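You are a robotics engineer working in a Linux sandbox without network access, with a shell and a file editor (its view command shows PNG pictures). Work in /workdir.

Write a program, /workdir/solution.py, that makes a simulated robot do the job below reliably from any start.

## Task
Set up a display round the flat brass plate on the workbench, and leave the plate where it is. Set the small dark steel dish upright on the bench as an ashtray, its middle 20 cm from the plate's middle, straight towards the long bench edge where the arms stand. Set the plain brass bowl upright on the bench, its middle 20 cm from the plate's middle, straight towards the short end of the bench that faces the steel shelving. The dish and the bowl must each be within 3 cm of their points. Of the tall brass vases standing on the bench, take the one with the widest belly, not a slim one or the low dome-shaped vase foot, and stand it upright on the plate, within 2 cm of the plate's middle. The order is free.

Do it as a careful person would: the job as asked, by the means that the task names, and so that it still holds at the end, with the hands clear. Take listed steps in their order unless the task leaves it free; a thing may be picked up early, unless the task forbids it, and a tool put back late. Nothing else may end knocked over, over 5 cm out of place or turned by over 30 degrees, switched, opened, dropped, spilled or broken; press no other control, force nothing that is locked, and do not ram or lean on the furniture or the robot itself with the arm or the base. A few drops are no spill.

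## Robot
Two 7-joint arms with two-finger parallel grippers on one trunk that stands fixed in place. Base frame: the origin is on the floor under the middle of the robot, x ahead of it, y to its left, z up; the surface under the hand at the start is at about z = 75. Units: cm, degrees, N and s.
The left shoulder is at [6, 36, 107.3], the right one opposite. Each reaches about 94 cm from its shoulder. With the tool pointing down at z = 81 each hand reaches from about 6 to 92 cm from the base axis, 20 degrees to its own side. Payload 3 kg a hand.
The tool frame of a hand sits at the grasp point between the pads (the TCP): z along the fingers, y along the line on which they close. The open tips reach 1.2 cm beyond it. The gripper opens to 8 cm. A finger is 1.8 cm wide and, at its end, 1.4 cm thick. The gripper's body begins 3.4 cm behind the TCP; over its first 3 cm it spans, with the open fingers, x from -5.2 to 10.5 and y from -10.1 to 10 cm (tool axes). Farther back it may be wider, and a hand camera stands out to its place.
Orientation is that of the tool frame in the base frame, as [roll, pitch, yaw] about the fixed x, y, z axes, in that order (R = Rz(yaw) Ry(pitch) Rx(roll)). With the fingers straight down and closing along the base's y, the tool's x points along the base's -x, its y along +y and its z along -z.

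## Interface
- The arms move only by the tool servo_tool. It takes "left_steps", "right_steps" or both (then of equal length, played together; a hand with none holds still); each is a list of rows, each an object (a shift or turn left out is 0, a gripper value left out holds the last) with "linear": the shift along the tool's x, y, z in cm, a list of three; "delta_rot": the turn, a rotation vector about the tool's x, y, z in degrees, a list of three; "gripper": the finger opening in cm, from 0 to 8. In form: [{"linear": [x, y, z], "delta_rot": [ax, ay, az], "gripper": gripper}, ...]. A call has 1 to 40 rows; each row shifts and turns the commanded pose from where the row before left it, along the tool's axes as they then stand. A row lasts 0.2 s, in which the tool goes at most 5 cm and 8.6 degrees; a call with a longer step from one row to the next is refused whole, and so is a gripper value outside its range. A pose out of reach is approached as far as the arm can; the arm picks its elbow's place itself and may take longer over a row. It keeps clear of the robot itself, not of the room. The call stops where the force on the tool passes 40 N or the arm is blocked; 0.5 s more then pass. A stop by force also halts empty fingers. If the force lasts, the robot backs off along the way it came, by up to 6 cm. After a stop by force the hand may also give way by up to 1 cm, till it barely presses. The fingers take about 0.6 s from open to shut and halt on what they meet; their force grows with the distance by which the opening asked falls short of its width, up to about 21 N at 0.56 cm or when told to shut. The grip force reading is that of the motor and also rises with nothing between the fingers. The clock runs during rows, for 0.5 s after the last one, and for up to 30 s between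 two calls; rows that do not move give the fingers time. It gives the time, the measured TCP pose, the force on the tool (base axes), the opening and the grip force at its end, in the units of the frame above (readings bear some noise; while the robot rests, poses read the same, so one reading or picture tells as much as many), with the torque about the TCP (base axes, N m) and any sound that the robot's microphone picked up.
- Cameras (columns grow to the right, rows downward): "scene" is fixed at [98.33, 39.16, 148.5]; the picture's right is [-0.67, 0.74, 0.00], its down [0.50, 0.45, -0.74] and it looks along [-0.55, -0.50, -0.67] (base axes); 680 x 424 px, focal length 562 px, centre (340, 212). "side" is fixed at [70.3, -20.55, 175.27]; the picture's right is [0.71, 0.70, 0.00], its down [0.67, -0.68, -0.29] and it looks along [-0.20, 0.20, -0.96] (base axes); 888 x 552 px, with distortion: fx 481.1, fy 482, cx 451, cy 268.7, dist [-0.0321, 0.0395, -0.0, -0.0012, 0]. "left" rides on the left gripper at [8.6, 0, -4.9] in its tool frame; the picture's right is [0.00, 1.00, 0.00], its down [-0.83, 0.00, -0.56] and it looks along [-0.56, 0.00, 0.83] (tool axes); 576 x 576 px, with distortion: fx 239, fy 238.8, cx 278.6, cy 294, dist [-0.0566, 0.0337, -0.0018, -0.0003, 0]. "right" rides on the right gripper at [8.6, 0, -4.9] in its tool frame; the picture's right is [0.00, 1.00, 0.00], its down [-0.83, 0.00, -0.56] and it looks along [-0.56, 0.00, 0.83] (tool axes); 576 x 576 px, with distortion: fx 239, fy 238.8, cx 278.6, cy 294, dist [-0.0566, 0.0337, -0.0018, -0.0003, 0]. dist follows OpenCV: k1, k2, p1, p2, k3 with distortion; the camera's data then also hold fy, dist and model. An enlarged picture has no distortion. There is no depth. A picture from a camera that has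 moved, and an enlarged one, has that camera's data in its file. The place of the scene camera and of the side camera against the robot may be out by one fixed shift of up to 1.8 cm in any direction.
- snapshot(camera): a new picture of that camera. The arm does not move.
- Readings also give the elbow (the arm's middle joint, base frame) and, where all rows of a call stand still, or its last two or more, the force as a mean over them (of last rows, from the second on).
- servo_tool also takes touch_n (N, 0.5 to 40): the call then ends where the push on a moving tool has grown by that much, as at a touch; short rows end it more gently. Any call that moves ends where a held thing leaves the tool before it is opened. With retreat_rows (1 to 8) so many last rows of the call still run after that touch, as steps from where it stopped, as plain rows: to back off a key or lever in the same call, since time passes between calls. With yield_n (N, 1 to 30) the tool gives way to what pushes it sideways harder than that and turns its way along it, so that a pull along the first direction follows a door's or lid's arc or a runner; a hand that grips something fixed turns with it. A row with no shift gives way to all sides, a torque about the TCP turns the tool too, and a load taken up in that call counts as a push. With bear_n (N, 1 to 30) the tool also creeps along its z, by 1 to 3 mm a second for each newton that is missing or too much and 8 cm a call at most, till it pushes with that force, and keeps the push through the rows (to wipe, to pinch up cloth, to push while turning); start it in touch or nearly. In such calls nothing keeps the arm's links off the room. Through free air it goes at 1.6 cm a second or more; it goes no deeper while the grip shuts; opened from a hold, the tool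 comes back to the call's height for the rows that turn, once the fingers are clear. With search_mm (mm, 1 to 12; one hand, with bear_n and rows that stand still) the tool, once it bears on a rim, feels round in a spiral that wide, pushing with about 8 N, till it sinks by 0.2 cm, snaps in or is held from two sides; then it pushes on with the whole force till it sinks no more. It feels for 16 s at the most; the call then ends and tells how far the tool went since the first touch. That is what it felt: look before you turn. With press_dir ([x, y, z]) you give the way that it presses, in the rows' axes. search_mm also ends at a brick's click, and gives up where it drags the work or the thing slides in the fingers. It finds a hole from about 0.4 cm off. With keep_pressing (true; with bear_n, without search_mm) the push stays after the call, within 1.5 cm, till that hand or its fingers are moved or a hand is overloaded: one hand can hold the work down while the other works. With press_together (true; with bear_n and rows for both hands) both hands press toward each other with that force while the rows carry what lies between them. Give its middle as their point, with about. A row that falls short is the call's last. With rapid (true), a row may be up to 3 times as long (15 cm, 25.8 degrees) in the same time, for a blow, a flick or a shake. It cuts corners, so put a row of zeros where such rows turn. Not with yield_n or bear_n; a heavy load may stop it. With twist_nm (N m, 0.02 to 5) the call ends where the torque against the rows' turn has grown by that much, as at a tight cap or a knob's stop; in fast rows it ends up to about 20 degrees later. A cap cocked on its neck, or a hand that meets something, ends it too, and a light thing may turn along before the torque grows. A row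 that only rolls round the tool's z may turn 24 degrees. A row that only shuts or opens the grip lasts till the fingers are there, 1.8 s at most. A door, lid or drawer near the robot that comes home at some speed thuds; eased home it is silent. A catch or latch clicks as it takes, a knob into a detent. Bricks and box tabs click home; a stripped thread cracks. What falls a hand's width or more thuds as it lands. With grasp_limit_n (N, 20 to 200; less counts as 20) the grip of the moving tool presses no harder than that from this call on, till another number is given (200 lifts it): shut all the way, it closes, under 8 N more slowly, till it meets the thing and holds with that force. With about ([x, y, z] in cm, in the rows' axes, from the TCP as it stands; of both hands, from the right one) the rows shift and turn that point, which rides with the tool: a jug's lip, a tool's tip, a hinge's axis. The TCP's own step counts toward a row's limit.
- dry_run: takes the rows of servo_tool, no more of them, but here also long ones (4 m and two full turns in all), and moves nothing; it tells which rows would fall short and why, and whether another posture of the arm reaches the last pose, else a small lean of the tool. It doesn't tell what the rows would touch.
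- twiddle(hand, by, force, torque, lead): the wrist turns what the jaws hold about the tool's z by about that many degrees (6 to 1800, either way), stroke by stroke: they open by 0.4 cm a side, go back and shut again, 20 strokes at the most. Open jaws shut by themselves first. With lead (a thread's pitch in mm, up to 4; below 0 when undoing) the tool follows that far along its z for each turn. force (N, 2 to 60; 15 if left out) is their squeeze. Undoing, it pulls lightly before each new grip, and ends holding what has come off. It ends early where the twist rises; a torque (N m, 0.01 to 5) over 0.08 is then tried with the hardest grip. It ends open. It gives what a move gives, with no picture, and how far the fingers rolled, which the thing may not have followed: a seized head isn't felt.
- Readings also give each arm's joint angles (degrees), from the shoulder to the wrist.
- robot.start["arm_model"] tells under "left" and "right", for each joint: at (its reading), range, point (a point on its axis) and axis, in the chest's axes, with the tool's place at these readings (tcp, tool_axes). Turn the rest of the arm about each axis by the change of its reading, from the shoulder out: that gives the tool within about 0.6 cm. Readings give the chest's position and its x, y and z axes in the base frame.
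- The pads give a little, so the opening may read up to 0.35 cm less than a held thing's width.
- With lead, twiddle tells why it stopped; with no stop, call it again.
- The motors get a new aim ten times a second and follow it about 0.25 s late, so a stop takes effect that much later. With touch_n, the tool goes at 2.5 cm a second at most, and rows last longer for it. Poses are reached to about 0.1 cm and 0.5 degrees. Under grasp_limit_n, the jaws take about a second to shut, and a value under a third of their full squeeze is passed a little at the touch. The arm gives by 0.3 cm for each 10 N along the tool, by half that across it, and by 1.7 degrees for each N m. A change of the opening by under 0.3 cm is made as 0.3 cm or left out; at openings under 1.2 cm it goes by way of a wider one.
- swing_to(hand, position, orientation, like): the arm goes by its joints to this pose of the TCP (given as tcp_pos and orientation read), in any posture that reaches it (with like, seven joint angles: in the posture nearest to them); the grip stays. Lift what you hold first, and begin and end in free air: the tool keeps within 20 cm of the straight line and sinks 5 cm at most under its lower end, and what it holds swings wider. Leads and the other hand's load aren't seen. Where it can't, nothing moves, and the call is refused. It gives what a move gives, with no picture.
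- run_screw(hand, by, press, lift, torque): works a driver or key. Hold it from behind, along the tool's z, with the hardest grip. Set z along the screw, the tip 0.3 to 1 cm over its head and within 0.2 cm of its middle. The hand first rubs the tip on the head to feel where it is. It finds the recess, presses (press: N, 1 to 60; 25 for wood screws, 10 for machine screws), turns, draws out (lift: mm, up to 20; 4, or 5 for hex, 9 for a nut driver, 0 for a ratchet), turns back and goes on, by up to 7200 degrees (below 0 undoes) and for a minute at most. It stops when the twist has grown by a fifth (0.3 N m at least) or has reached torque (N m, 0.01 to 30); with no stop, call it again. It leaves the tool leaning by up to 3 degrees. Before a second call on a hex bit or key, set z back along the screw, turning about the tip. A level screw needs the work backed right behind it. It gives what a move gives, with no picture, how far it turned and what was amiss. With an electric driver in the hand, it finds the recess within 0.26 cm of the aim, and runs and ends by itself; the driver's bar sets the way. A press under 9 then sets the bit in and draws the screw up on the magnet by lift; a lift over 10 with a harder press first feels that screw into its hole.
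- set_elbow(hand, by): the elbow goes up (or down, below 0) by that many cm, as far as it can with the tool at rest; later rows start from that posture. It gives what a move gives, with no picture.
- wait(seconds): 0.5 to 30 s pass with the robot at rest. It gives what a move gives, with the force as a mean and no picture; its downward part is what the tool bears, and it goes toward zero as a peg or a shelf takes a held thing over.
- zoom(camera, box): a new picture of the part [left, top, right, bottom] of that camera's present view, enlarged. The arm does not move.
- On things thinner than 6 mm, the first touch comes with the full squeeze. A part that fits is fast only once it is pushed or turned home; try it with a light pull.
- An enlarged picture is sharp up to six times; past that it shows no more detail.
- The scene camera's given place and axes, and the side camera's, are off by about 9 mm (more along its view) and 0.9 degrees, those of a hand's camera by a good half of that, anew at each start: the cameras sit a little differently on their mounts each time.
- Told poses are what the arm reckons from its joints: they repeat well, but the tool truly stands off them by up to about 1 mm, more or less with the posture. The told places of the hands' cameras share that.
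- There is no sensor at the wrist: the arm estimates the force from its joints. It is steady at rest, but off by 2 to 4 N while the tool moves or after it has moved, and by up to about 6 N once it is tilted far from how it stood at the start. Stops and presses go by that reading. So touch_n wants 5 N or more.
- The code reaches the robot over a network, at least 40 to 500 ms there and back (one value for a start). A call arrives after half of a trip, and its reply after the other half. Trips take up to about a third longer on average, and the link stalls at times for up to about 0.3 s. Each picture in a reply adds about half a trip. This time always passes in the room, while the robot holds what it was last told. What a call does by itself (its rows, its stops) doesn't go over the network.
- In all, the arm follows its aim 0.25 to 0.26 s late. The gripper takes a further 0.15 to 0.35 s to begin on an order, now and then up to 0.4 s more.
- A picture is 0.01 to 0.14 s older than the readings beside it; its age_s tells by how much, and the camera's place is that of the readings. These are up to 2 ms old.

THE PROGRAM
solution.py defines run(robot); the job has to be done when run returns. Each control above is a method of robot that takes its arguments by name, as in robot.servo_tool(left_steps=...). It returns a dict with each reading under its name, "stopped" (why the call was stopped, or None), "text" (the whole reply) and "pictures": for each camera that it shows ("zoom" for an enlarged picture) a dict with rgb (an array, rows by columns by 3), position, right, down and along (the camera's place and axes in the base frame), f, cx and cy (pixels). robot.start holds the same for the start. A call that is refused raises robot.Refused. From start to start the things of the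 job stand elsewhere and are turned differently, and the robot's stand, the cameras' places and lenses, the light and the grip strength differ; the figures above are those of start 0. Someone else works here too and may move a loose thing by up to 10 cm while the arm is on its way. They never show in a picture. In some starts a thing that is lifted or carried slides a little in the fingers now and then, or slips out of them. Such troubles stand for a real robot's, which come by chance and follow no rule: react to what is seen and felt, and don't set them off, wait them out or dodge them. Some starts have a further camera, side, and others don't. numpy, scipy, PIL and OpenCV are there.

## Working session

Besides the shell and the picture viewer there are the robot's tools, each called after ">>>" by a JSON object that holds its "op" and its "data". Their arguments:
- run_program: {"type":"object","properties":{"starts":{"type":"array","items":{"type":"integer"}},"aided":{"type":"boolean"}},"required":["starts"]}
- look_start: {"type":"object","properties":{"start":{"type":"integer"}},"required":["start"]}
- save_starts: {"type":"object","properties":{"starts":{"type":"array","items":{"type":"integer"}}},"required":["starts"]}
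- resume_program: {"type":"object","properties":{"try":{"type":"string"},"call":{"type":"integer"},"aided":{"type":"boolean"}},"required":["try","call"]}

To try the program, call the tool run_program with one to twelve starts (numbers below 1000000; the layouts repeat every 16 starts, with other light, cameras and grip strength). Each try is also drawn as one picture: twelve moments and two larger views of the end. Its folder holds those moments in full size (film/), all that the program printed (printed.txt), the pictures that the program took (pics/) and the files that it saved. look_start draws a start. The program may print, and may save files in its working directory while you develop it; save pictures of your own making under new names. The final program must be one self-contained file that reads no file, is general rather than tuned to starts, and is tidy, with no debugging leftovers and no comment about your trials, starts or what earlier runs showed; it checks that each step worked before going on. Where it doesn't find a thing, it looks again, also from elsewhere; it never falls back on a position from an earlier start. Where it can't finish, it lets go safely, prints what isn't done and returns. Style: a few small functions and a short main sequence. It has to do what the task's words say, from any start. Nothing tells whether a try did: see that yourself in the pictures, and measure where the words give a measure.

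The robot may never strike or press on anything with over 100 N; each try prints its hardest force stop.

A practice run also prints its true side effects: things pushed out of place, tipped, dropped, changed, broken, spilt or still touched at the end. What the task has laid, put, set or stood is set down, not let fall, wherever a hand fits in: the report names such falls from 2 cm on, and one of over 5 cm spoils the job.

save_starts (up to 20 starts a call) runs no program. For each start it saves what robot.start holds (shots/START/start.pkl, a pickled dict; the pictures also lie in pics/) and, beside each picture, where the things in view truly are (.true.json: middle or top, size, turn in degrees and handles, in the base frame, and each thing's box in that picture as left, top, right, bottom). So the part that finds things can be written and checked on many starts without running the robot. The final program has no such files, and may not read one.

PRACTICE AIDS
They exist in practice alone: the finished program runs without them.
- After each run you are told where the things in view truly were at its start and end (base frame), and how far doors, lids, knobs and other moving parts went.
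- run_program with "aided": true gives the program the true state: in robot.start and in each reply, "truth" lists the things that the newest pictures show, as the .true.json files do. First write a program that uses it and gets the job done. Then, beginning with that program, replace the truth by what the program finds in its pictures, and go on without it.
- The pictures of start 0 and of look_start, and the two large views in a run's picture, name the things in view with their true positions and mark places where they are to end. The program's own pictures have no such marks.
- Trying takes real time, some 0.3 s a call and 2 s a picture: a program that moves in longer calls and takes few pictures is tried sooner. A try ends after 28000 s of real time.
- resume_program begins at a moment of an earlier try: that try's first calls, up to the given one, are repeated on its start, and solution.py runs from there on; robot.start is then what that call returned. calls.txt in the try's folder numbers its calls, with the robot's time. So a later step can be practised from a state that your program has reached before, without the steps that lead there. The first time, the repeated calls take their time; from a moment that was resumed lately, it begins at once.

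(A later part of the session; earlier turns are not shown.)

View /workdir/v/all_scene.png

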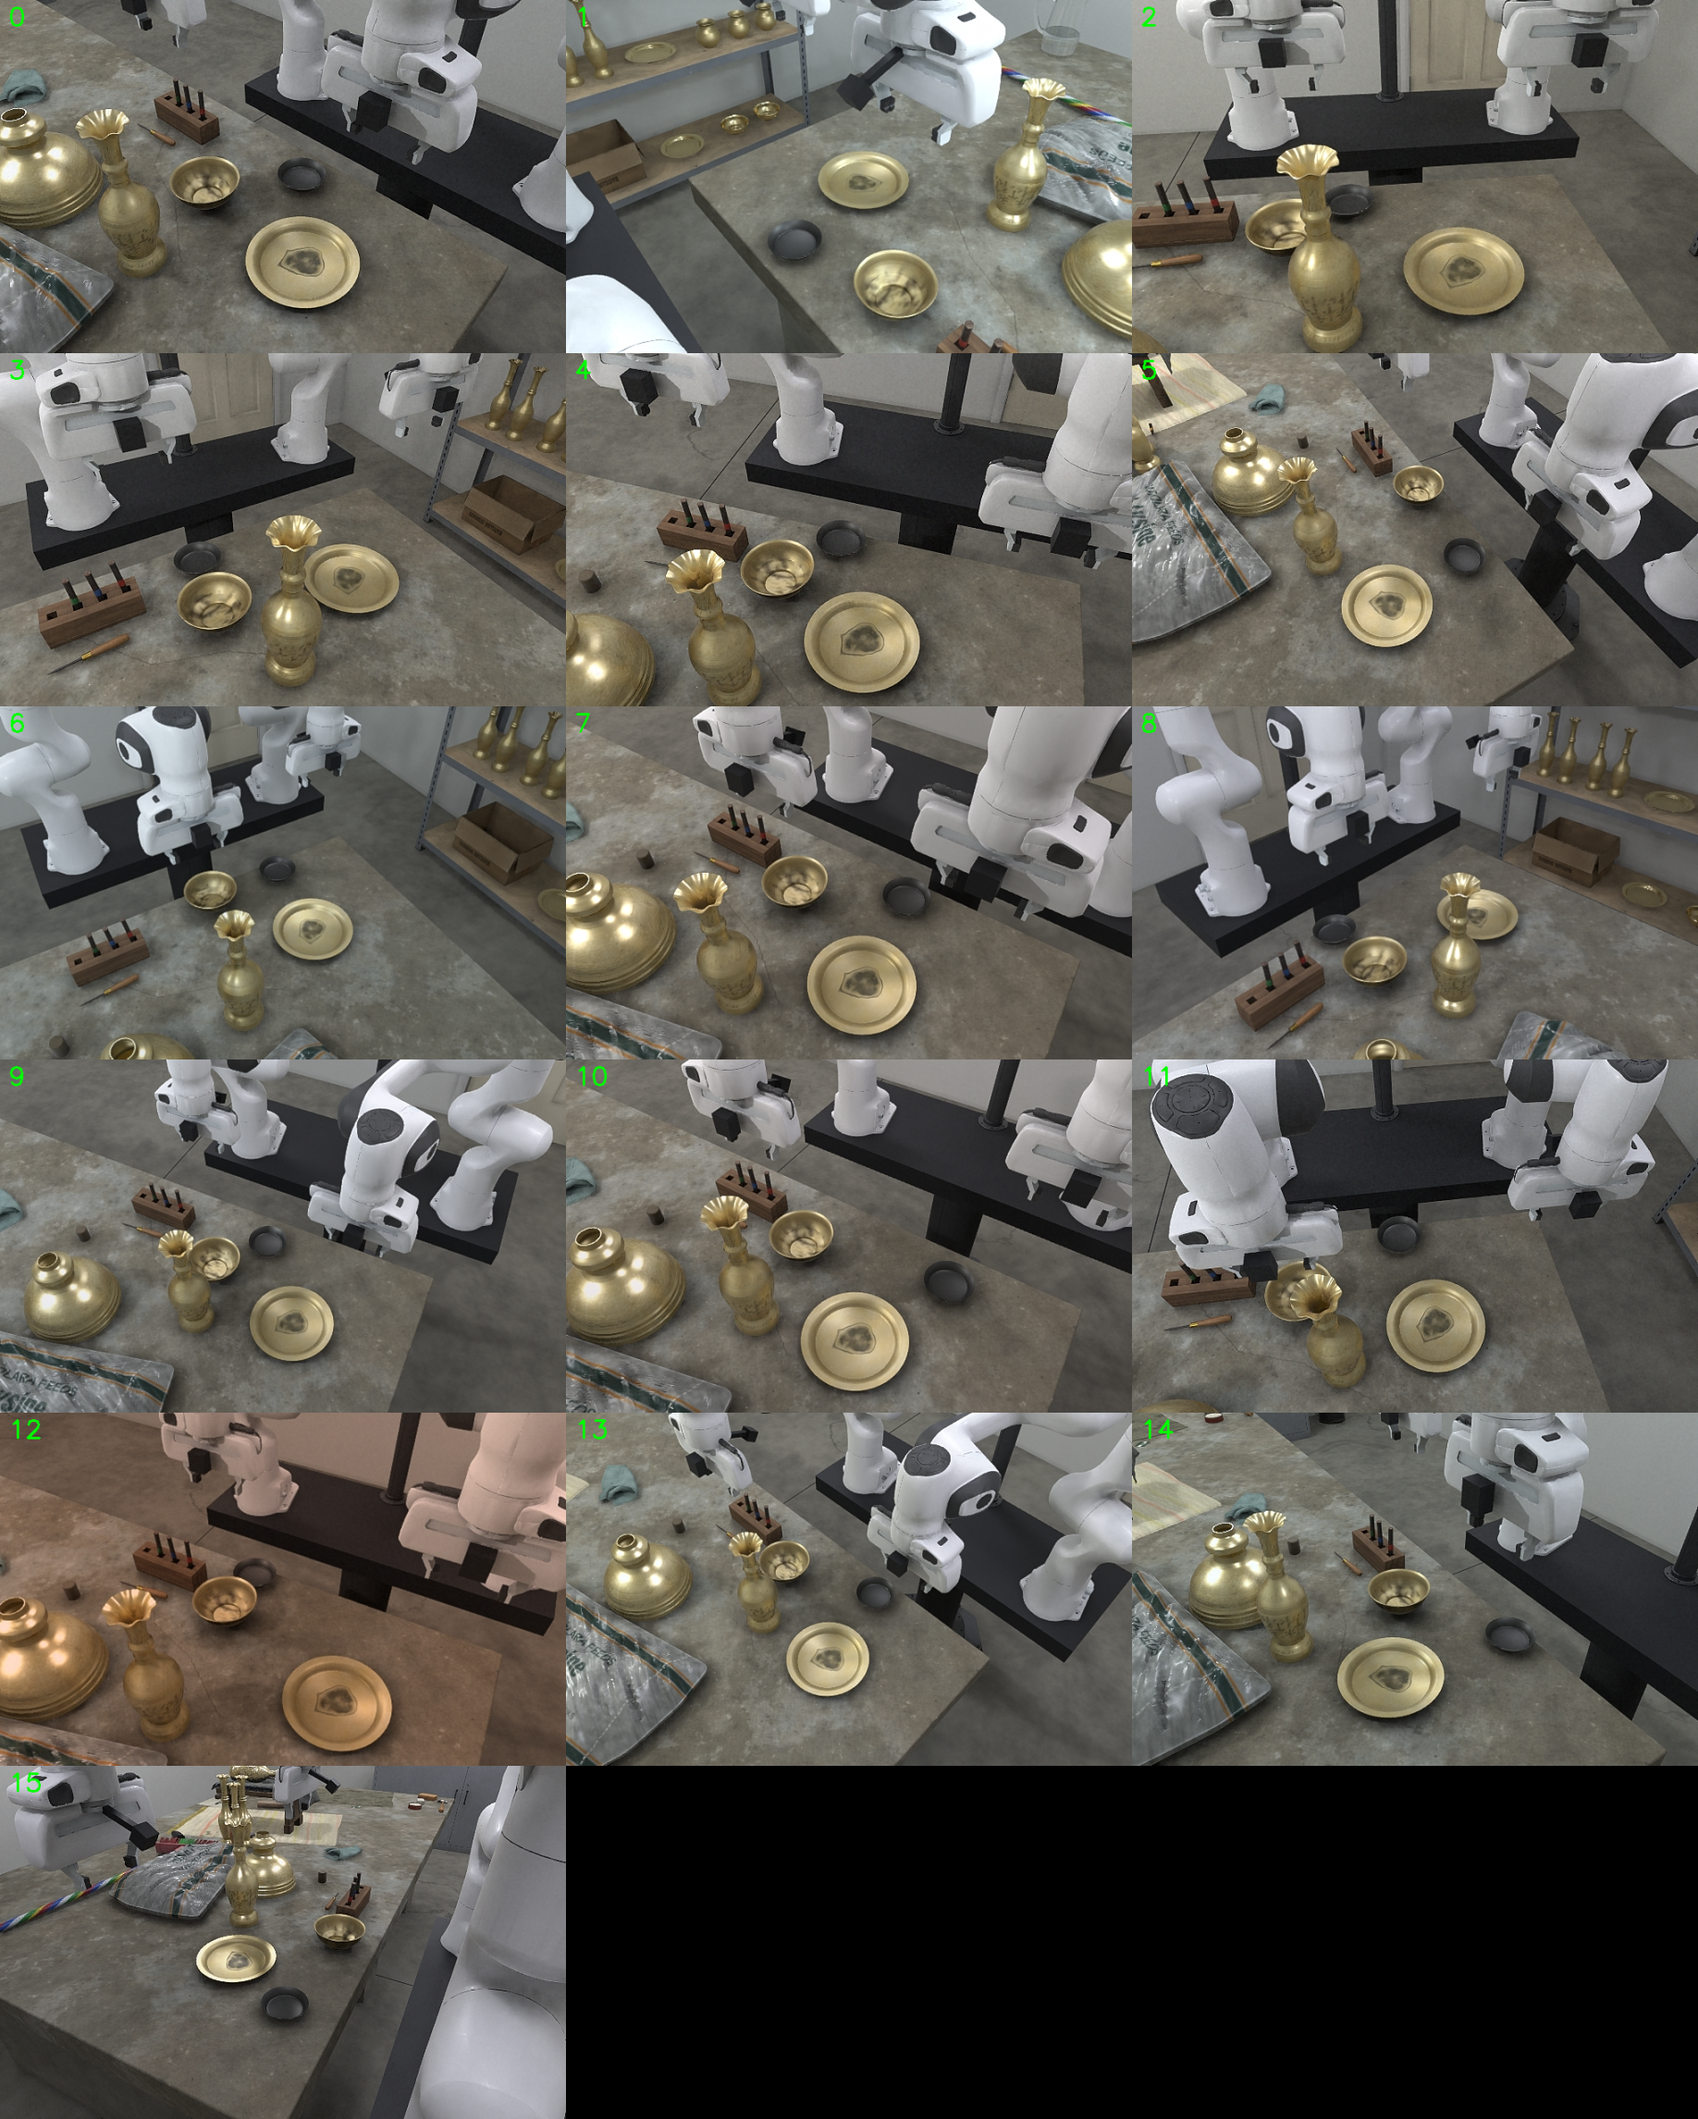

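View /workdir/v/all_right.png

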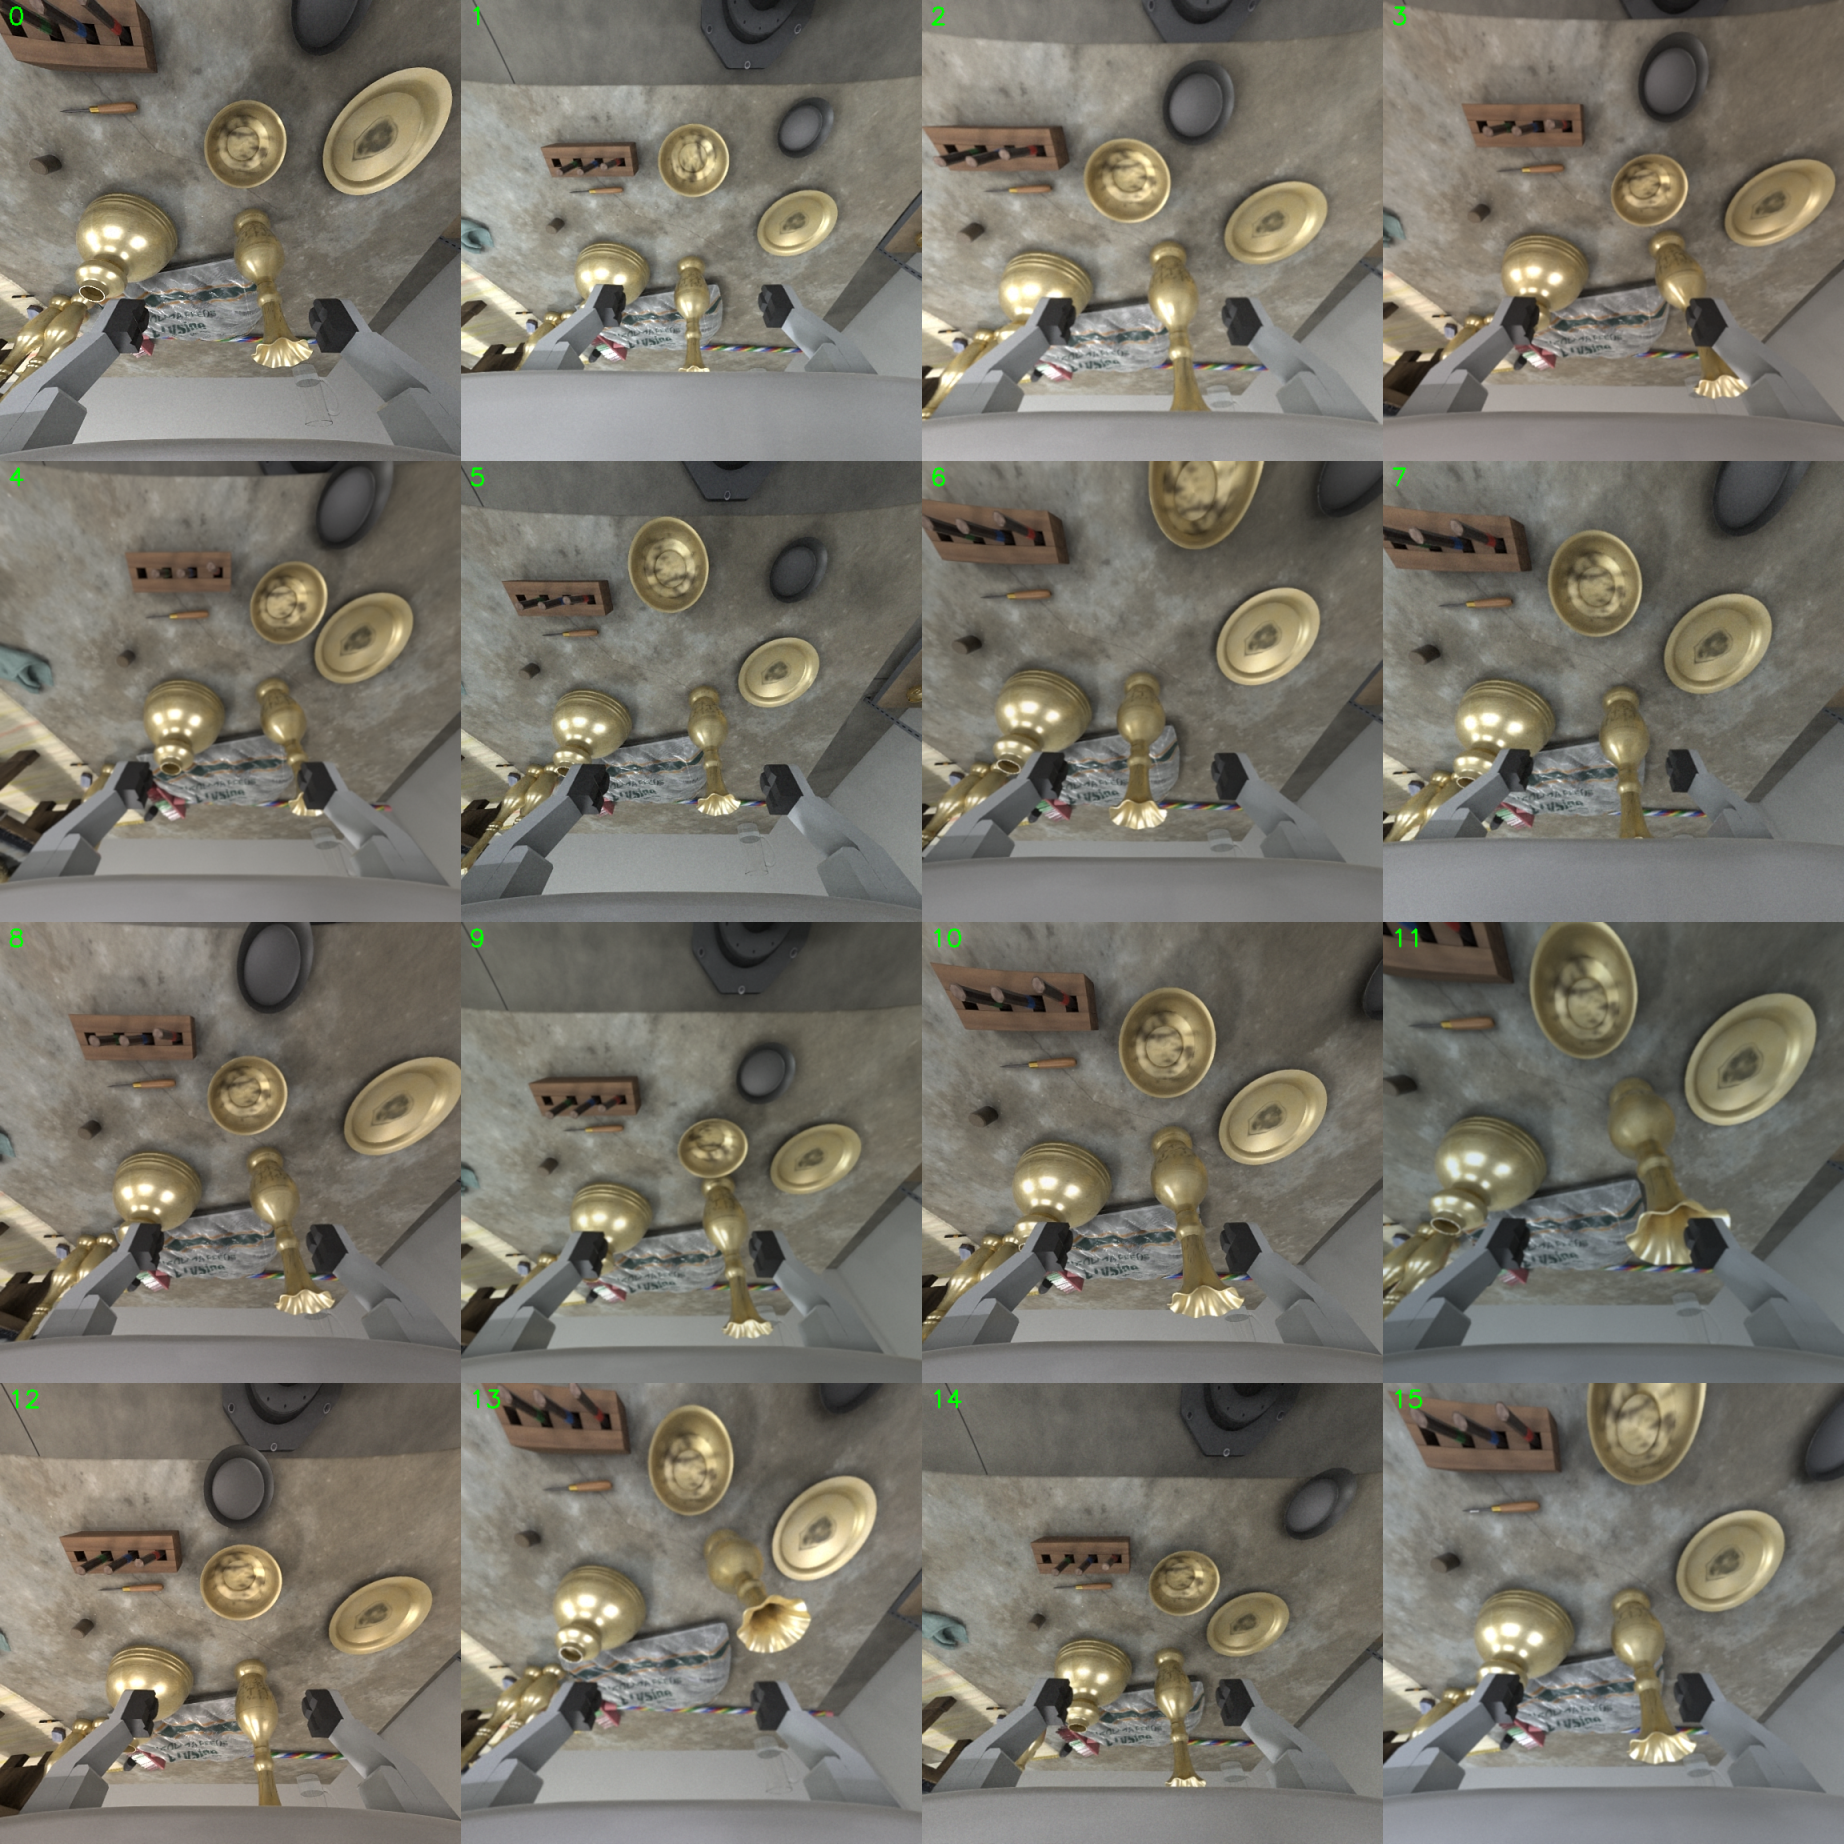

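```bash
cd /workdir && python3 - <<'E'
import pickle,json,glob,numpy as np,cv2
from scipy.spatial.transform import Rotation as Rot
np.set_printoptions(precision=2,suppress=True,linewidth=200)
for i in range(20):
    s=pickle.load(open(f'shots/{i}/start.pkl','rb'))
    o=[]
    for h in('left','right'):
        R=Rot.from_euler('xyz',s[h+'_orientation'],degrees=True).as_matrix();p=s['pictures'][h]
        o+= [R.T@(p['position']-s[h+'_tcp_pos']),R.T@p['along']]
    sd=s['pictures'].get('side')
    print(i,*o,p['f'],p['cx'],p['cy'],p.get('dist'),'| side',sd['position'],sd['f'],sd['rgb'].shape[:2], s['pictures']['scene']['rgb'].shape[:2], 'dist' in s['pictures']['scene'])
ims=[]
for i,box in ((1,(280,0,600,290)),(15,(0,0,320,290)),(2,(0,0,320,290))):
    im=pickle.load(open(f'shots/{i}/start.pkl','rb'))['pictures']['scene']['rgb'][box[1]:box[3],box[0]:box[2],::-1]
    ims.append(cv2.resize(im,None,fx=2,fy=2,interpolation=cv2.INTER_CUBIC))
cv2.imwrite('v/a.png',np.hstack(ims))
E
```

```text
0 [ 8.51 -0.03 -4.81] [-0.56  0.    0.83] [ 8.59 -0.09 -4.95] [-0.56 -0.    0.83] 239.0 278.6 294.0 [-0.06  0.03 -0.   -0.    0.  ] | side [ 70.3  -20.55 175.27] 481.1 (552, 888) (424, 680) False
1 [ 8.55 -0.05 -4.84] [-0.56 -0.    0.83] [ 8.43 -0.07 -4.6 ] [-0.56 -0.    0.83] 239.0 278.6 294.0 [-0.06  0.03 -0.   -0.    0.  ] | side [ 76.41 -18.47 214.77] 654.2 (552, 888) (424, 680) False
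2 [ 8.64  0.11 -4.82] [-0.56  0.    0.83] [ 8.5   0.03 -4.95] [-0.56  0.    0.83] 239.0 278.6 294.0 [-0.06  0.03 -0.   -0.    0.  ] | side [ 16.6    5.07 174.23] 555.0 (552, 888) (424, 680) False
3 [ 8.51 -0.01 -4.83] [-0.56 -0.    0.83] [ 8.63 -0.06 -4.96] [-0.56 -0.    0.83] 239.0 278.6 294.0 [-0.06  0.03 -0.   -0.    0.  ] | side [ 85.31  -4.89 208.04] 721.7 (552, 888) (424, 680) False
4 [ 8.53  0.05 -4.84] [-0.56 -0.    0.83] [ 8.52 -0.07 -4.95] [-0.56 -0.    0.83] 239.0 278.6 294.0 [-0.06  0.03 -0.   -0.    0.  ] | side [ 42.98   0.88 180.53] 553.0 (552, 888) (424, 680) False
5 [ 8.47  0.03 -4.77] [-0.56  0.    0.83] [ 8.58 -0.12 -4.98] [-0.56  0.    0.83] 239.0 278.6 294.0 [-0.06  0.03 -0.   -0.    0.  ] | side [ 81.87 -14.32 173.16] 533.5 (552, 888) (424, 680) False
6 [ 8.68 -0.08 -4.82] [-0.56  0.    0.83] [ 8.65  0.1  -4.93] [-0.56  0.    0.83] 239.0 278.6 294.0 [-0.06  0.03 -0.   -0.    0.  ] | side [ 83.21  -5.75 176.51] 422.0 (552, 888) (424, 680) False
7 [ 8.5  -0.08 -4.8 ] [-0.56 -0.    0.83] [ 8.61 -0.08 -4.79] [-0.56 -0.    0.83] 239.0 278.6 294.0 [-0.06  0.03 -0.   -0.    0.  ] | side [ 30.     5.02 178.03] 517.4 (552, 888) (424, 680) False
8 [ 8.67 -0.08 -4.75] [-0.56  0.    0.83] [ 8.7  -0.05 -4.93] [-0.56  0.    0.83] 239.0 278.6 294.0 [-0.06  0.03 -0.   -0.    0.  ] | side [ 70.74   1.69 214.17] 721.7 (552, 888) (424, 680) False
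9 [ 8.68  0.01 -4.79] [-0.56  0.    0.83] [ 8.57  0.1  -4.96] [-0.56  0.    0.83] 239.0 278.6 294.0 [-0.06  0.03 -0.   -0.    0.  ] | side [ 68.7  -25.21 173.4 ] 567.2 (552, 888) (424, 680) False
10 [ 8.6   0.1  -4.81] [-0.56  0.    0.83] [ 8.51  0.01 -4.96] [-0.56 -0.    0.83] 239.0 278.6 294.0 [-0.06  0.03 -0.   -0.    0.  ] | side [ 23.54   4.33 173.66] 542.5 (552, 888) (424, 680) False
11 [ 8.52  0.04 -4.8 ] [-0.56 -0.    0.83] [ 8.57 -0.09 -4.93] [-0.56  0.    0.83] 239.0 278.6 294.0 [-0.06  0.03 -0.   -0.    0.  ] | side [ 34.27   1.78 181.27] 552.0 (552, 888) (424, 680) False
12 [ 8.69  0.03 -4.8 ] [-0.56  0.    0.83] [ 8.57  0.1  -4.96] [-0.56  0.    0.83] 239.0 278.6 294.0 [-0.06  0.03 -0.   -0.    0.  ] | side [ 72.05  23.16 213.91] 721.7 (552, 888) (424, 680) False
13 [ 8.58 -0.1  -4.82] [-0.56  0.    0.83] [ 8.74 -0.02 -4.99] [-0.56  0.    0.83] 239.0 278.6 294.0 [-0.06  0.03 -0.   -0.    0.  ] | side [ 70.08  -2.17 213.29] 721.7 (552, 888) (424, 680) False
14 [ 8.64  0.07 -4.81] [-0.56 -0.    0.83] [ 8.51  0.04 -4.93] [-0.56 -0.    0.83] 239.0 278.6 294.0 [-0.06  0.03 -0.   -0.    0.  ] | side [ 21.36  -6.68 181.03] 501.2 (552, 888) (424, 680) False
15 [ 8.68  0.01 -4.83] [-0.56 -0.    0.83] [ 8.59  0.08 -4.95] [-0.56  0.    0.83] 239.0 278.6 294.0 [-0.06  0.03 -0.   -0.    0.  ] | side [ 51.11   6.93 179.76] 610.1 (552, 888) (424, 680) False
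16 [ 8.72  0.04 -4.83] [-0.56  0.    0.83] [ 8.55  0.12 -4.93] [-0.56  0.    0.83] 239.0 278.6 294.0 [-0.06  0.03 -0.   -0.    0.  ] | side [ 66.02 -18.49 176.93] 455.2 (552, 888) (424, 680) False
17 [ 8.66 -0.14 -4.79] [-0.56 -0.    0.83] [ 8.71  0.07 -4.97] [-0.56 -0.    0.83] 239.0 278.6 294.0 [-0.06  0.03 -0.   -0.    0.  ] | side [ 17.97  27.   208.71] 721.7 (552, 888) (424, 680) False
18 [ 8.61  0.1  -4.78] [-0.56  0.    0.83] [ 8.49  0.01 -5.  ] [-0.56 -0.    0.83] 239.0 278.6 294.0 [-0.06  0.03 -0.   -0.    0.  ] | side [ 70.59 -13.98 175.92] 516.3 (552, 888) (424, 680) False
19 [ 8.7  -0.02 -4.78] [-0.56 -0.    0.83] [ 8.61  0.12 -4.97] [-0.56 -0.    0.83] 239.0 278.6 294.0 [-0.06  0.03 -0.   -0.    0.  ] | side [ 70.5    3.59 212.21] 721.7 (552, 888) (424, 680) False
```

View /workdir/v/a.png

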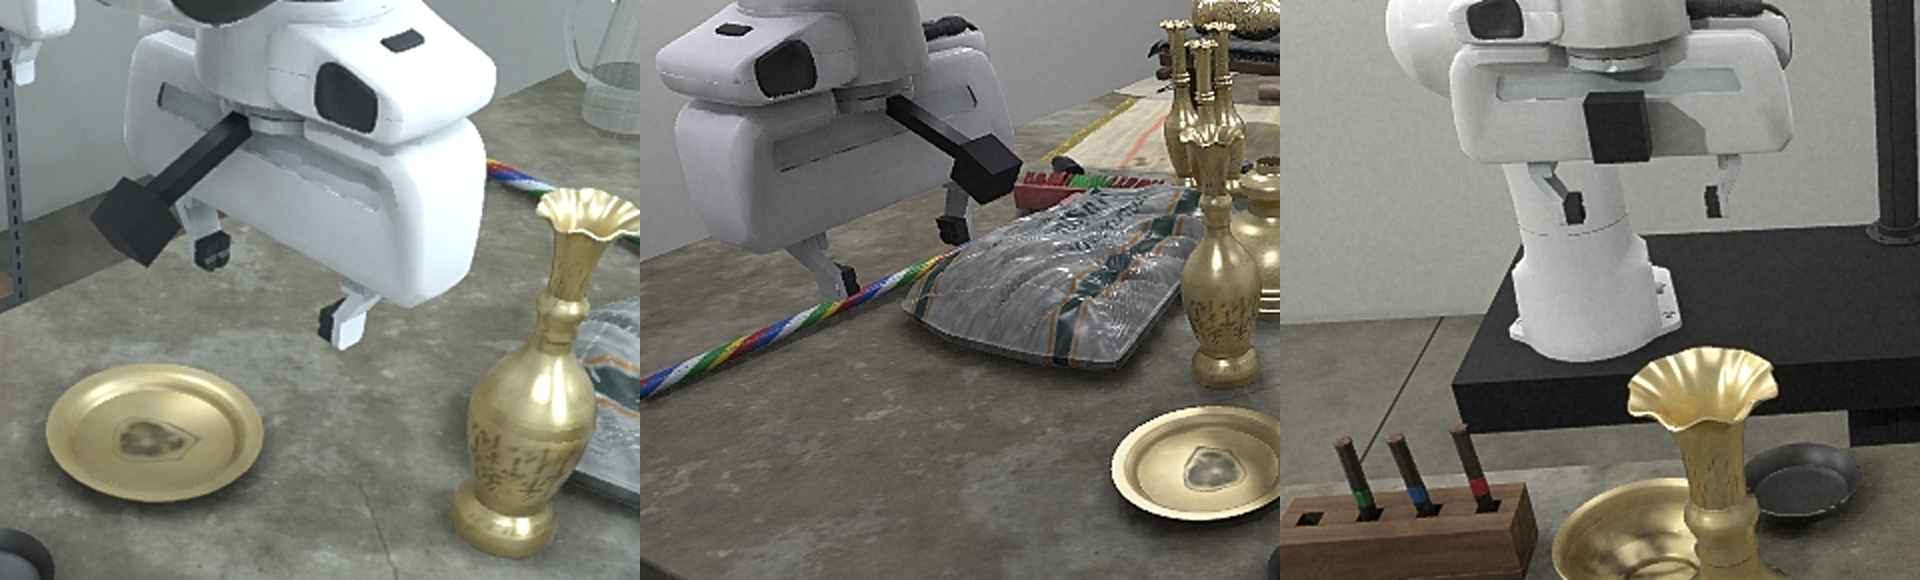

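```bash
cd /workdir && cat > lib.py <<'E'
import numpy as np, cv2, pickle
from scipy.spatial.transform import Rotation as Rot
np.set_printoptions(precision=2,suppress=True,linewidth=200)
def rotm(rpy): return Rot.from_euler('xyz',rpy,degrees=True).as_matrix()
def rpy(R): return Rot.from_matrix(R).as_euler('xyz',degrees=True).tolist()
def Rz(a): return Rot.from_euler('z',a,degrees=True).as_matrix()
def Ry(a): return Rot.from_euler('y',a,degrees=True).as_matrix()
def Rx(a): return Rot.from_euler('x',a,degrees=True).as_matrix()
DOWN=np.diag([-1.,1,-1])
def project(p,P):
    P=np.asarray(P,float)-p['position']
    z=P@p['along'];x=P@p['right']/z;y=P@p['down']/z
    if 'dist' in p and p['dist'] is not None:
        k1,k2,p1,p2,k3=p['dist'];r=x*x+y*y;g=1+r*(k1+r*(k2+r*k3))
        x,y=x*g+2*p1*x*y+p2*(r+2*x*x),y*g+p1*(r+2*y*y)+2*p2*x*y
    return np.stack([p['f']*x+p['cx'],p.get('fy',p['f'])*y+p['cy']],-1)
class Bot:
    def __init__(s,robot): s.r=robot; s.last=robot.start; s.log=[]
    def pose(s,h): return np.array(s.last[h+'_tcp_pos']),rotm(s.last[h+'_orientation'])
    def rows(s,p0,R0,p1,R1,step=4,turn=8):
        rv=Rot.from_matrix(R0.T@R1).as_rotvec(degrees=True)
        n=max(1,int(np.ceil(max(np.linalg.norm(p1-p0)/step,np.linalg.norm(rv)/turn))))
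        out=[];R=R0;d=Rot.from_rotvec(rv/n,degrees=True).as_matrix()
        for i in range(n):
            out.append({'linear':(R.T@(p1-p0)/n).tolist(),'delta_rot':(rv/n).tolist()});R=R@d
        return out
    def go(s,h,p,R=None,step=4,turn=8,grip=None,**kw):
        p0,R0=s.pose(h); R=R0 if R is None else R
        rows=s.rows(p0,R0,np.array(p,float),R,step,turn)
        if grip is not None: rows[0]['gripper']=grip
        for i in range(0,len(rows),40):
            s.last=s.r.servo_tool(**{h+'_steps':rows[i:i+40]},**kw)
            if s.last['stopped']: break
        p1,R1=s.pose(h)
        print('go',h,np.array(p,float),'err',p1-p,round(np.degrees(Rot.from_matrix(R.T@R1).magnitude()),1),'stop',s.last['stopped'],'q',s.last[h+'_joint angles'],'F',s.last[h+'_ft_force'],'T',s.last[h+'_torque'],'w',s.last[h+'_gripper_width'],s.last[h+'_grasp_force'],list(s.last['pictures']))
        return s.last
    def grip(s,h,w,n=1,**kw):
        s.last=s.r.servo_tool(**{h+'_steps':[{'gripper':w}]*n},**kw)
        print('grip',h,w,'->',s.last[h+'_gripper_width'],s.last[h+'_grasp_force'],'F',s.last[h+'_ft_force'],s.last['stopped'])
        return s.last
    def snap(s,c,tag):
        r=s.r.snapshot(camera=c);s.log.append((tag,r['pictures'][c],{k:v for k,v in r.items() if k!='pictures'}));return r['pictures'][c]
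    def zoom(s,c,pic,P,rad,tag):
        uv=project(pic,P);d=np.linalg.norm(np.array(P)-pic['position']);w=pic['f']*rad/d
        H,W=pic['rgb'].shape[:2]
        box=[int(max(0,uv[0]-w)),int(max(0,uv[1]-w)),int(min(W,uv[0]+w)),int(min(H,uv[1]+w))]
        r=s.r.zoom(camera=c,box=box);s.log.append((tag,r['pictures']['zoom'],{k:v for k,v in r.items() if k!='pictures'}));return r['pictures']['zoom']
    def save(s,n='log.pkl'): pickle.dump(s.log,open(n,'wb'))
def truth(r,name):
    for t in r['truth']:
        if t['name']==name: return np.array(t['centre'])
E
cat > solution.py <<'E'
import sys; sys.path.insert(0,'/workdir')
from lib import *
def run(robot):
    b=Bot(robot)
    print(type(robot.start['truth']),str(robot.start['truth'])[:300])
    for h in('right','left'):
        p,R=b.pose(h); b.go(h,p+[0,0,8])
    print(b.last['text'])
    b.go('left',[40,40,118])
    sc=robot.start['pictures']['scene']
    P=np.array([50,-3,95.])
    y=sc['position']-P; y/=np.linalg.norm(y); x=np.cross(y,[0,0,-1.]); x/=np.linalg.norm(x); z=np.cross(x,y)
    R=np.stack([x,y,z],1); print(R)
    b.go('right',[45,-15,118]); b.go('right',P+[0,0,8],R); b.go('right',P,R)
    pic=b.snap('scene','s'); b.zoom('scene',pic,P-7*z+2*x,14,'hand')
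    b.go('right',[45,-15,105],DOWN)
    b.go('right',[52,-17,100],DOWN@Ry(0))
    b.go('right',[50,-17,102],Ry(-45)@DOWN)
    pic=b.snap('right','r'); b.zoom('right',pic,[74.3,-16.8,90.6],20,'vase')
    b.zoom('right',pic,[74.3,-16.8,99],9,'vasetop')
    b.go('right',[40,-30,115],DOWN)
    pic=b.snap('scene','s')
    b.zoom('scene',pic,[74.3,-16.8,90.6],17,'vase2')
    b.zoom('scene',pic,[55.5,-20.1,78],9,'bowl')
    b.zoom('scene',pic,[37.3,-9.2,76],8,'dish')
    b.zoom('scene',pic,[55,6.2,76],12,'plate')
    b.save()
E
```

```text
(no output)
```

>>> {"op": "run_program", "data": {"starts": [0], "aided": true}}

```text
start 0: the program ran to its end; ended at 21 s after 20 calls; force stops 0; side effects: none; picture: runs/002_start0/film.png
truly, at the start (base frame, cm): dark steel dish middle [37.3, -9.2, 76.1], turned -96.0 degrees; workbench left end top [47.0, -2.0, 75.0], turned -90.0 degrees; plain brass bowl middle [55.5, -20.1, 78.0], turned -99.0 degrees; wide brass vase middle [74.3, -16.8, 90.6], turned 146.0 degrees; plain brass plate middle [55.0, 6.2, 76.0], turned -90.0 degrees; red-banded punch middle [41.1, -37.7, 81.9], turned 45.0 degrees; blue-banded punch middle [41.5, -42.1, 81.9], turned 88.0 degrees; green-banded punch middle [41.5, -46.3, 81.9], turned 143.0 degrees; wooden-handled scriber middle [49.6, -46.8, 75.6], turned -87.0 degrees; wooden punch block middle [41.5, -44.0, 77.7], turned -90.0 degrees; large brass vase foot middle [77.4, -47.8, 84.8], turned -70.0 degrees
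truly, at the end (base frame, cm): dark steel dish middle [37.3, -9.2, 76.1], turned -96.0 degrees; workbench left end top [47.0, -2.0, 75.0], turned -90.0 degrees; plain brass bowl middle [55.5, -20.1, 78.0], turned -99.0 degrees; wide brass vase middle [74.3, -16.8, 90.6], turned 146.0 degrees; plain brass plate middle [55.0, 6.2, 76.0], turned -90.0 degrees; red-banded punch middle [41.1, -37.7, 81.9], turned 45.0 degrees; blue-banded punch middle [41.5, -42.1, 81.9], turned 88.0 degrees; green-banded punch middle [41.5, -46.3, 81.9], turned 143.0 degrees; wooden punch block middle [41.5, -44.0, 77.7], turned -90.0 degrees; wooden-handled scriber middle [49.6, -46.8, 75.6], turned -87.0 degrees
[55.5, -20.1, 78.0], 'size
go right [ 57.29 -23.78 120.33] err [0.02 0.01 0.03] 0.1 stop None q [8.3, -6.5, 4.8, 106.5, 0.6, 79.9, 13.0] F [-1.2, -0.1, -1.0] T [0.02, -0.35, -0.08] w 8.01 0.0 []
go left [ 51.63  16.1  115.84] err [-0.03  0.04 -0.01] 0.1 stop None q [17.9, -11.5, 5.2, 118.6, 1.1, 73.0, 22.6] F [-0.5, 0.1, -0.2] T [0.02, 0.1, -0.07] w 8.01 0.1 []
t: 2.1
left_tcp_pos: [51.6, 16.14, 115.83]
left_orientation: [-180.0, 0.0, 180.0]
left_ft_force: [-0.5, 0.1, -0.2]
left_torque: [0.02, 0.1, -0.07]
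left_gripper_width: 8.01
left_grasp_force: 0.1
left_joint angles: [17.9, -11.5, 5.2, 118.6, 1.1, 73.0, 22.6]
left_elbow: [7.4, 34.79, 139.9]
right_tcp_pos: [57.33, -23.75, 120.31]
right_orientation: [-180.0, 0.0, -180.0]
right_ft_force: [0.0, -0.2, -1.0]
right_torque: [0.0, -0.09, 0.1]
right_gripper_width: 8.01
right_grasp_force: 0.1
right_joint angles: [8.3, -6.4, 4.8, 106.4, 0.5, 79.9, 13.0]
right_elbow: [10.49, -34.6, 139.6]
left joints allow a turn about the tool's z of: [230.0, -100.0]
chest position: [0.03, -0.0, 107.3]
chest axes: [[1.0, 0.0, -0.0002], [0.0, 1.0, 0.0], [0.0002, 0.0, 1.0]]
go left [ 40.  40. 118.] err [-0.04  0.03  0.07] 0.2 stop None q [7.3, -40.6, -10.6, 139.0, -6.8, 81.1, 0.1] F [-0.3, 1.0, -0.2] T [-0.23, 0.02, -0.04] w 8.01 0.1 []
[[-0.66  0.58  0.48]
 [ 0.75  0.5   0.42]
 [ 0.    0.64 -0.77]]
go right [ 45. -15. 118.] err [-0.05 -0.02  0.01] 0.2 stop None q [14.0, -22.0, 12.3, 125.0, 4.5, 76.5, 24.4] F [0.6, -0.8, -0.6] T [0.36, -0.2, 0.15] w 8.01 0.1 []
go right [ 50.  -3. 103.] err [-0.04  0.07  0.05] 0.3 stop None q [24.3, -4.2, 19.7, 144.7, 46.5, -0.7, 46.7] F [-0.5, 0.0, -1.5] T [0.23, -0.22, 0.32] w 8.01 0.2 []
go right [50. -3. 95.] err [0.01 0.   0.01] 0.1 stop None q [39.8, 10.1, 5.4, 127.5, 127.9, -4.2, -35.6] F [-1.6, 0.3, 0.2] T [0.12, -0.33, 0.11] w 8.01 0.0 []
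go right [ 45. -15. 105.] err [-0.01 -0.03 -0.08] 0.2 stop None q [18.9, -16.7, 9.0, 140.0, 3.0, 56.7, 25.8] F [0.4, 0.5, 1.0] T [-0.05, -0.24, 0.11] w 8.01 0.1 []
go right [ 52. -17. 100.] err [ 0.07 -0.02  0.04] 0.2 stop None q [15.8, -3.1, 6.5, 133.4, 0.5, 49.9, 21.9] F [-1.4, -0.5, 1.2] T [0.17, -0.26, 0.15] w 8.01 0.1 []
go right [ 50. -17. 102.] err [ 0.02 -0.07 -0.03] 0.3 stop None q [-31.1, -22.9, 47.0, 153.2, -73.1, -2.5, 94.5] F [0.1, -0.9, -1.0] T [0.26, -0.26, 0.4] w 8.01 0.0 []
go right [ 40. -30. 115.] err [-0.1   0.05 -0.07] 0.7 stop None q [28.3, -41.1, -14.6, 143.5, -9.3, 76.4, 19.1] F [-0.9, 0.3, -0.5] T [-0.01, -0.19, 0.13] w 8.01 0.2 []
```

```bash
cd /workdir && ls -R runs/002_start0 | head -50; cat runs/002_start0/calls.txt | cut -c1-150 | head; python3 - <<'E'
from lib import *
import glob
L=pickle.load(open(glob.glob('runs/002_start0/**/log.pkl',recursive=True)[0],'rb'))
ims=[]
for t,p,r in L:
    print(t,p['rgb'].shape,p['f'],p['cx'],p['cy'],p['along'],list(p))
    if t in('hand','vase','vasetop','bowl','dish','plate'): ims.append(cv2.resize(p['rgb'][:,:,::-1],(600,600)))
cv2.imwrite('v/a.png',np.vstack([np.hstack(ims[:3]),np.hstack(ims[3:])]))
E
```

```text
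runs/002_start0:
calls.txt
film
film.png
log.pkl
pics
printed.txt
solution.py

runs/002_start0/film:
00_0s.png
01_0s.png
02_6s.png
03_6s.png
04_10s.png
05_10s.png
06_17s.png
07_17s.png
08_20s.png
09_20s.png
10_21s.png
11_21s.png

runs/002_start0/pics:
000_left.json
000_left.png
000_right.json
000_right.png
000_scene.json
000_scene.png
000_side.json
000_side.png
008_scene.json
008_scene.png
009_zoom.json
009_zoom.png
014_right.json
014_right.png
015_zoom.json
015_zoom.png
016_zoom.json
016_zoom.png
018_scene.json
018_scene.png
019_zoom.json
019_zoom.png
020_zoom.json
020_zoom.png
021_zoom.json
021_zoom.png
1 1.1 s servo_tool
2 2.1 s servo_tool
3 4.2 s servo_tool
4 5.6 s servo_tool
5 8.0 s servo_tool
6 9.8 s servo_tool
7 10.0 s snapshot
8 10.2 s zoom
9 13.2 s servo_tool
10 14.4 s servo_tool
s (424, 680, 3) 561.5 340.0 212.0 [-0.55 -0.5  -0.67] ['position', 'right', 'down', 'along', 'f', 'cx', 'cy', 'age_s', 'rgb']
hand (424, 680, 3) 1266.4 287.0 372.1 [-0.55 -0.5  -0.67] ['position', 'right', 'down', 'along', 'f', 'cx', 'cy', 'age_s', 'rgb']
r (576, 576, 3) 239.0 278.6 294.0 [ 0.98 -0.   -0.19] ['position', 'right', 'down', 'along', 'f', 'cx', 'cy', 'fy', 'dist', 'model', 'age_s', 'rgb']
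vase (576, 576, 3) 490.2 282.6 321.5 [ 0.98 -0.   -0.19] ['position', 'right', 'down', 'along', 'f', 'cx', 'cy', 'age_s', 'rgb']
vasetop (576, 576, 3) 1059.1 274.6 97.8 [ 0.98 -0.   -0.19] ['position', 'right', 'down', 'along', 'f', 'cx', 'cy', 'age_s', 'rgb']
s (424, 680, 3) 561.5 340.0 212.0 [-0.55 -0.5  -0.67] ['position', 'right', 'down', 'along', 'f', 'cx', 'cy', 'age_s', 'rgb']
vase2 (424, 680, 3) 1048.8 635.1 140.1 [-0.55 -0.5  -0.67] ['position', 'right', 'down', 'along', 'f', 'cx', 'cy', 'age_s', 'rgb']
bowl (424, 680, 3) 2404.9 699.8 115.6 [-0.55 -0.5  -0.67] ['position', 'right', 'down', 'along', 'f', 'cx', 'cy', 'age_s', 'rgb']
dish (424, 680, 3) 2801.0 200.3 174.6 [-0.55 -0.5  -0.67] ['position', 'right', 'down', 'along', 'f', 'cx', 'cy', 'age_s', 'rgb']
plate (424, 680, 3) 1597.9 253.2 -96.8 [-0.55 -0.5  -0.67] ['position', 'right', 'down', 'along', 'f', 'cx', 'cy', 'age_s', 'rgb']
```

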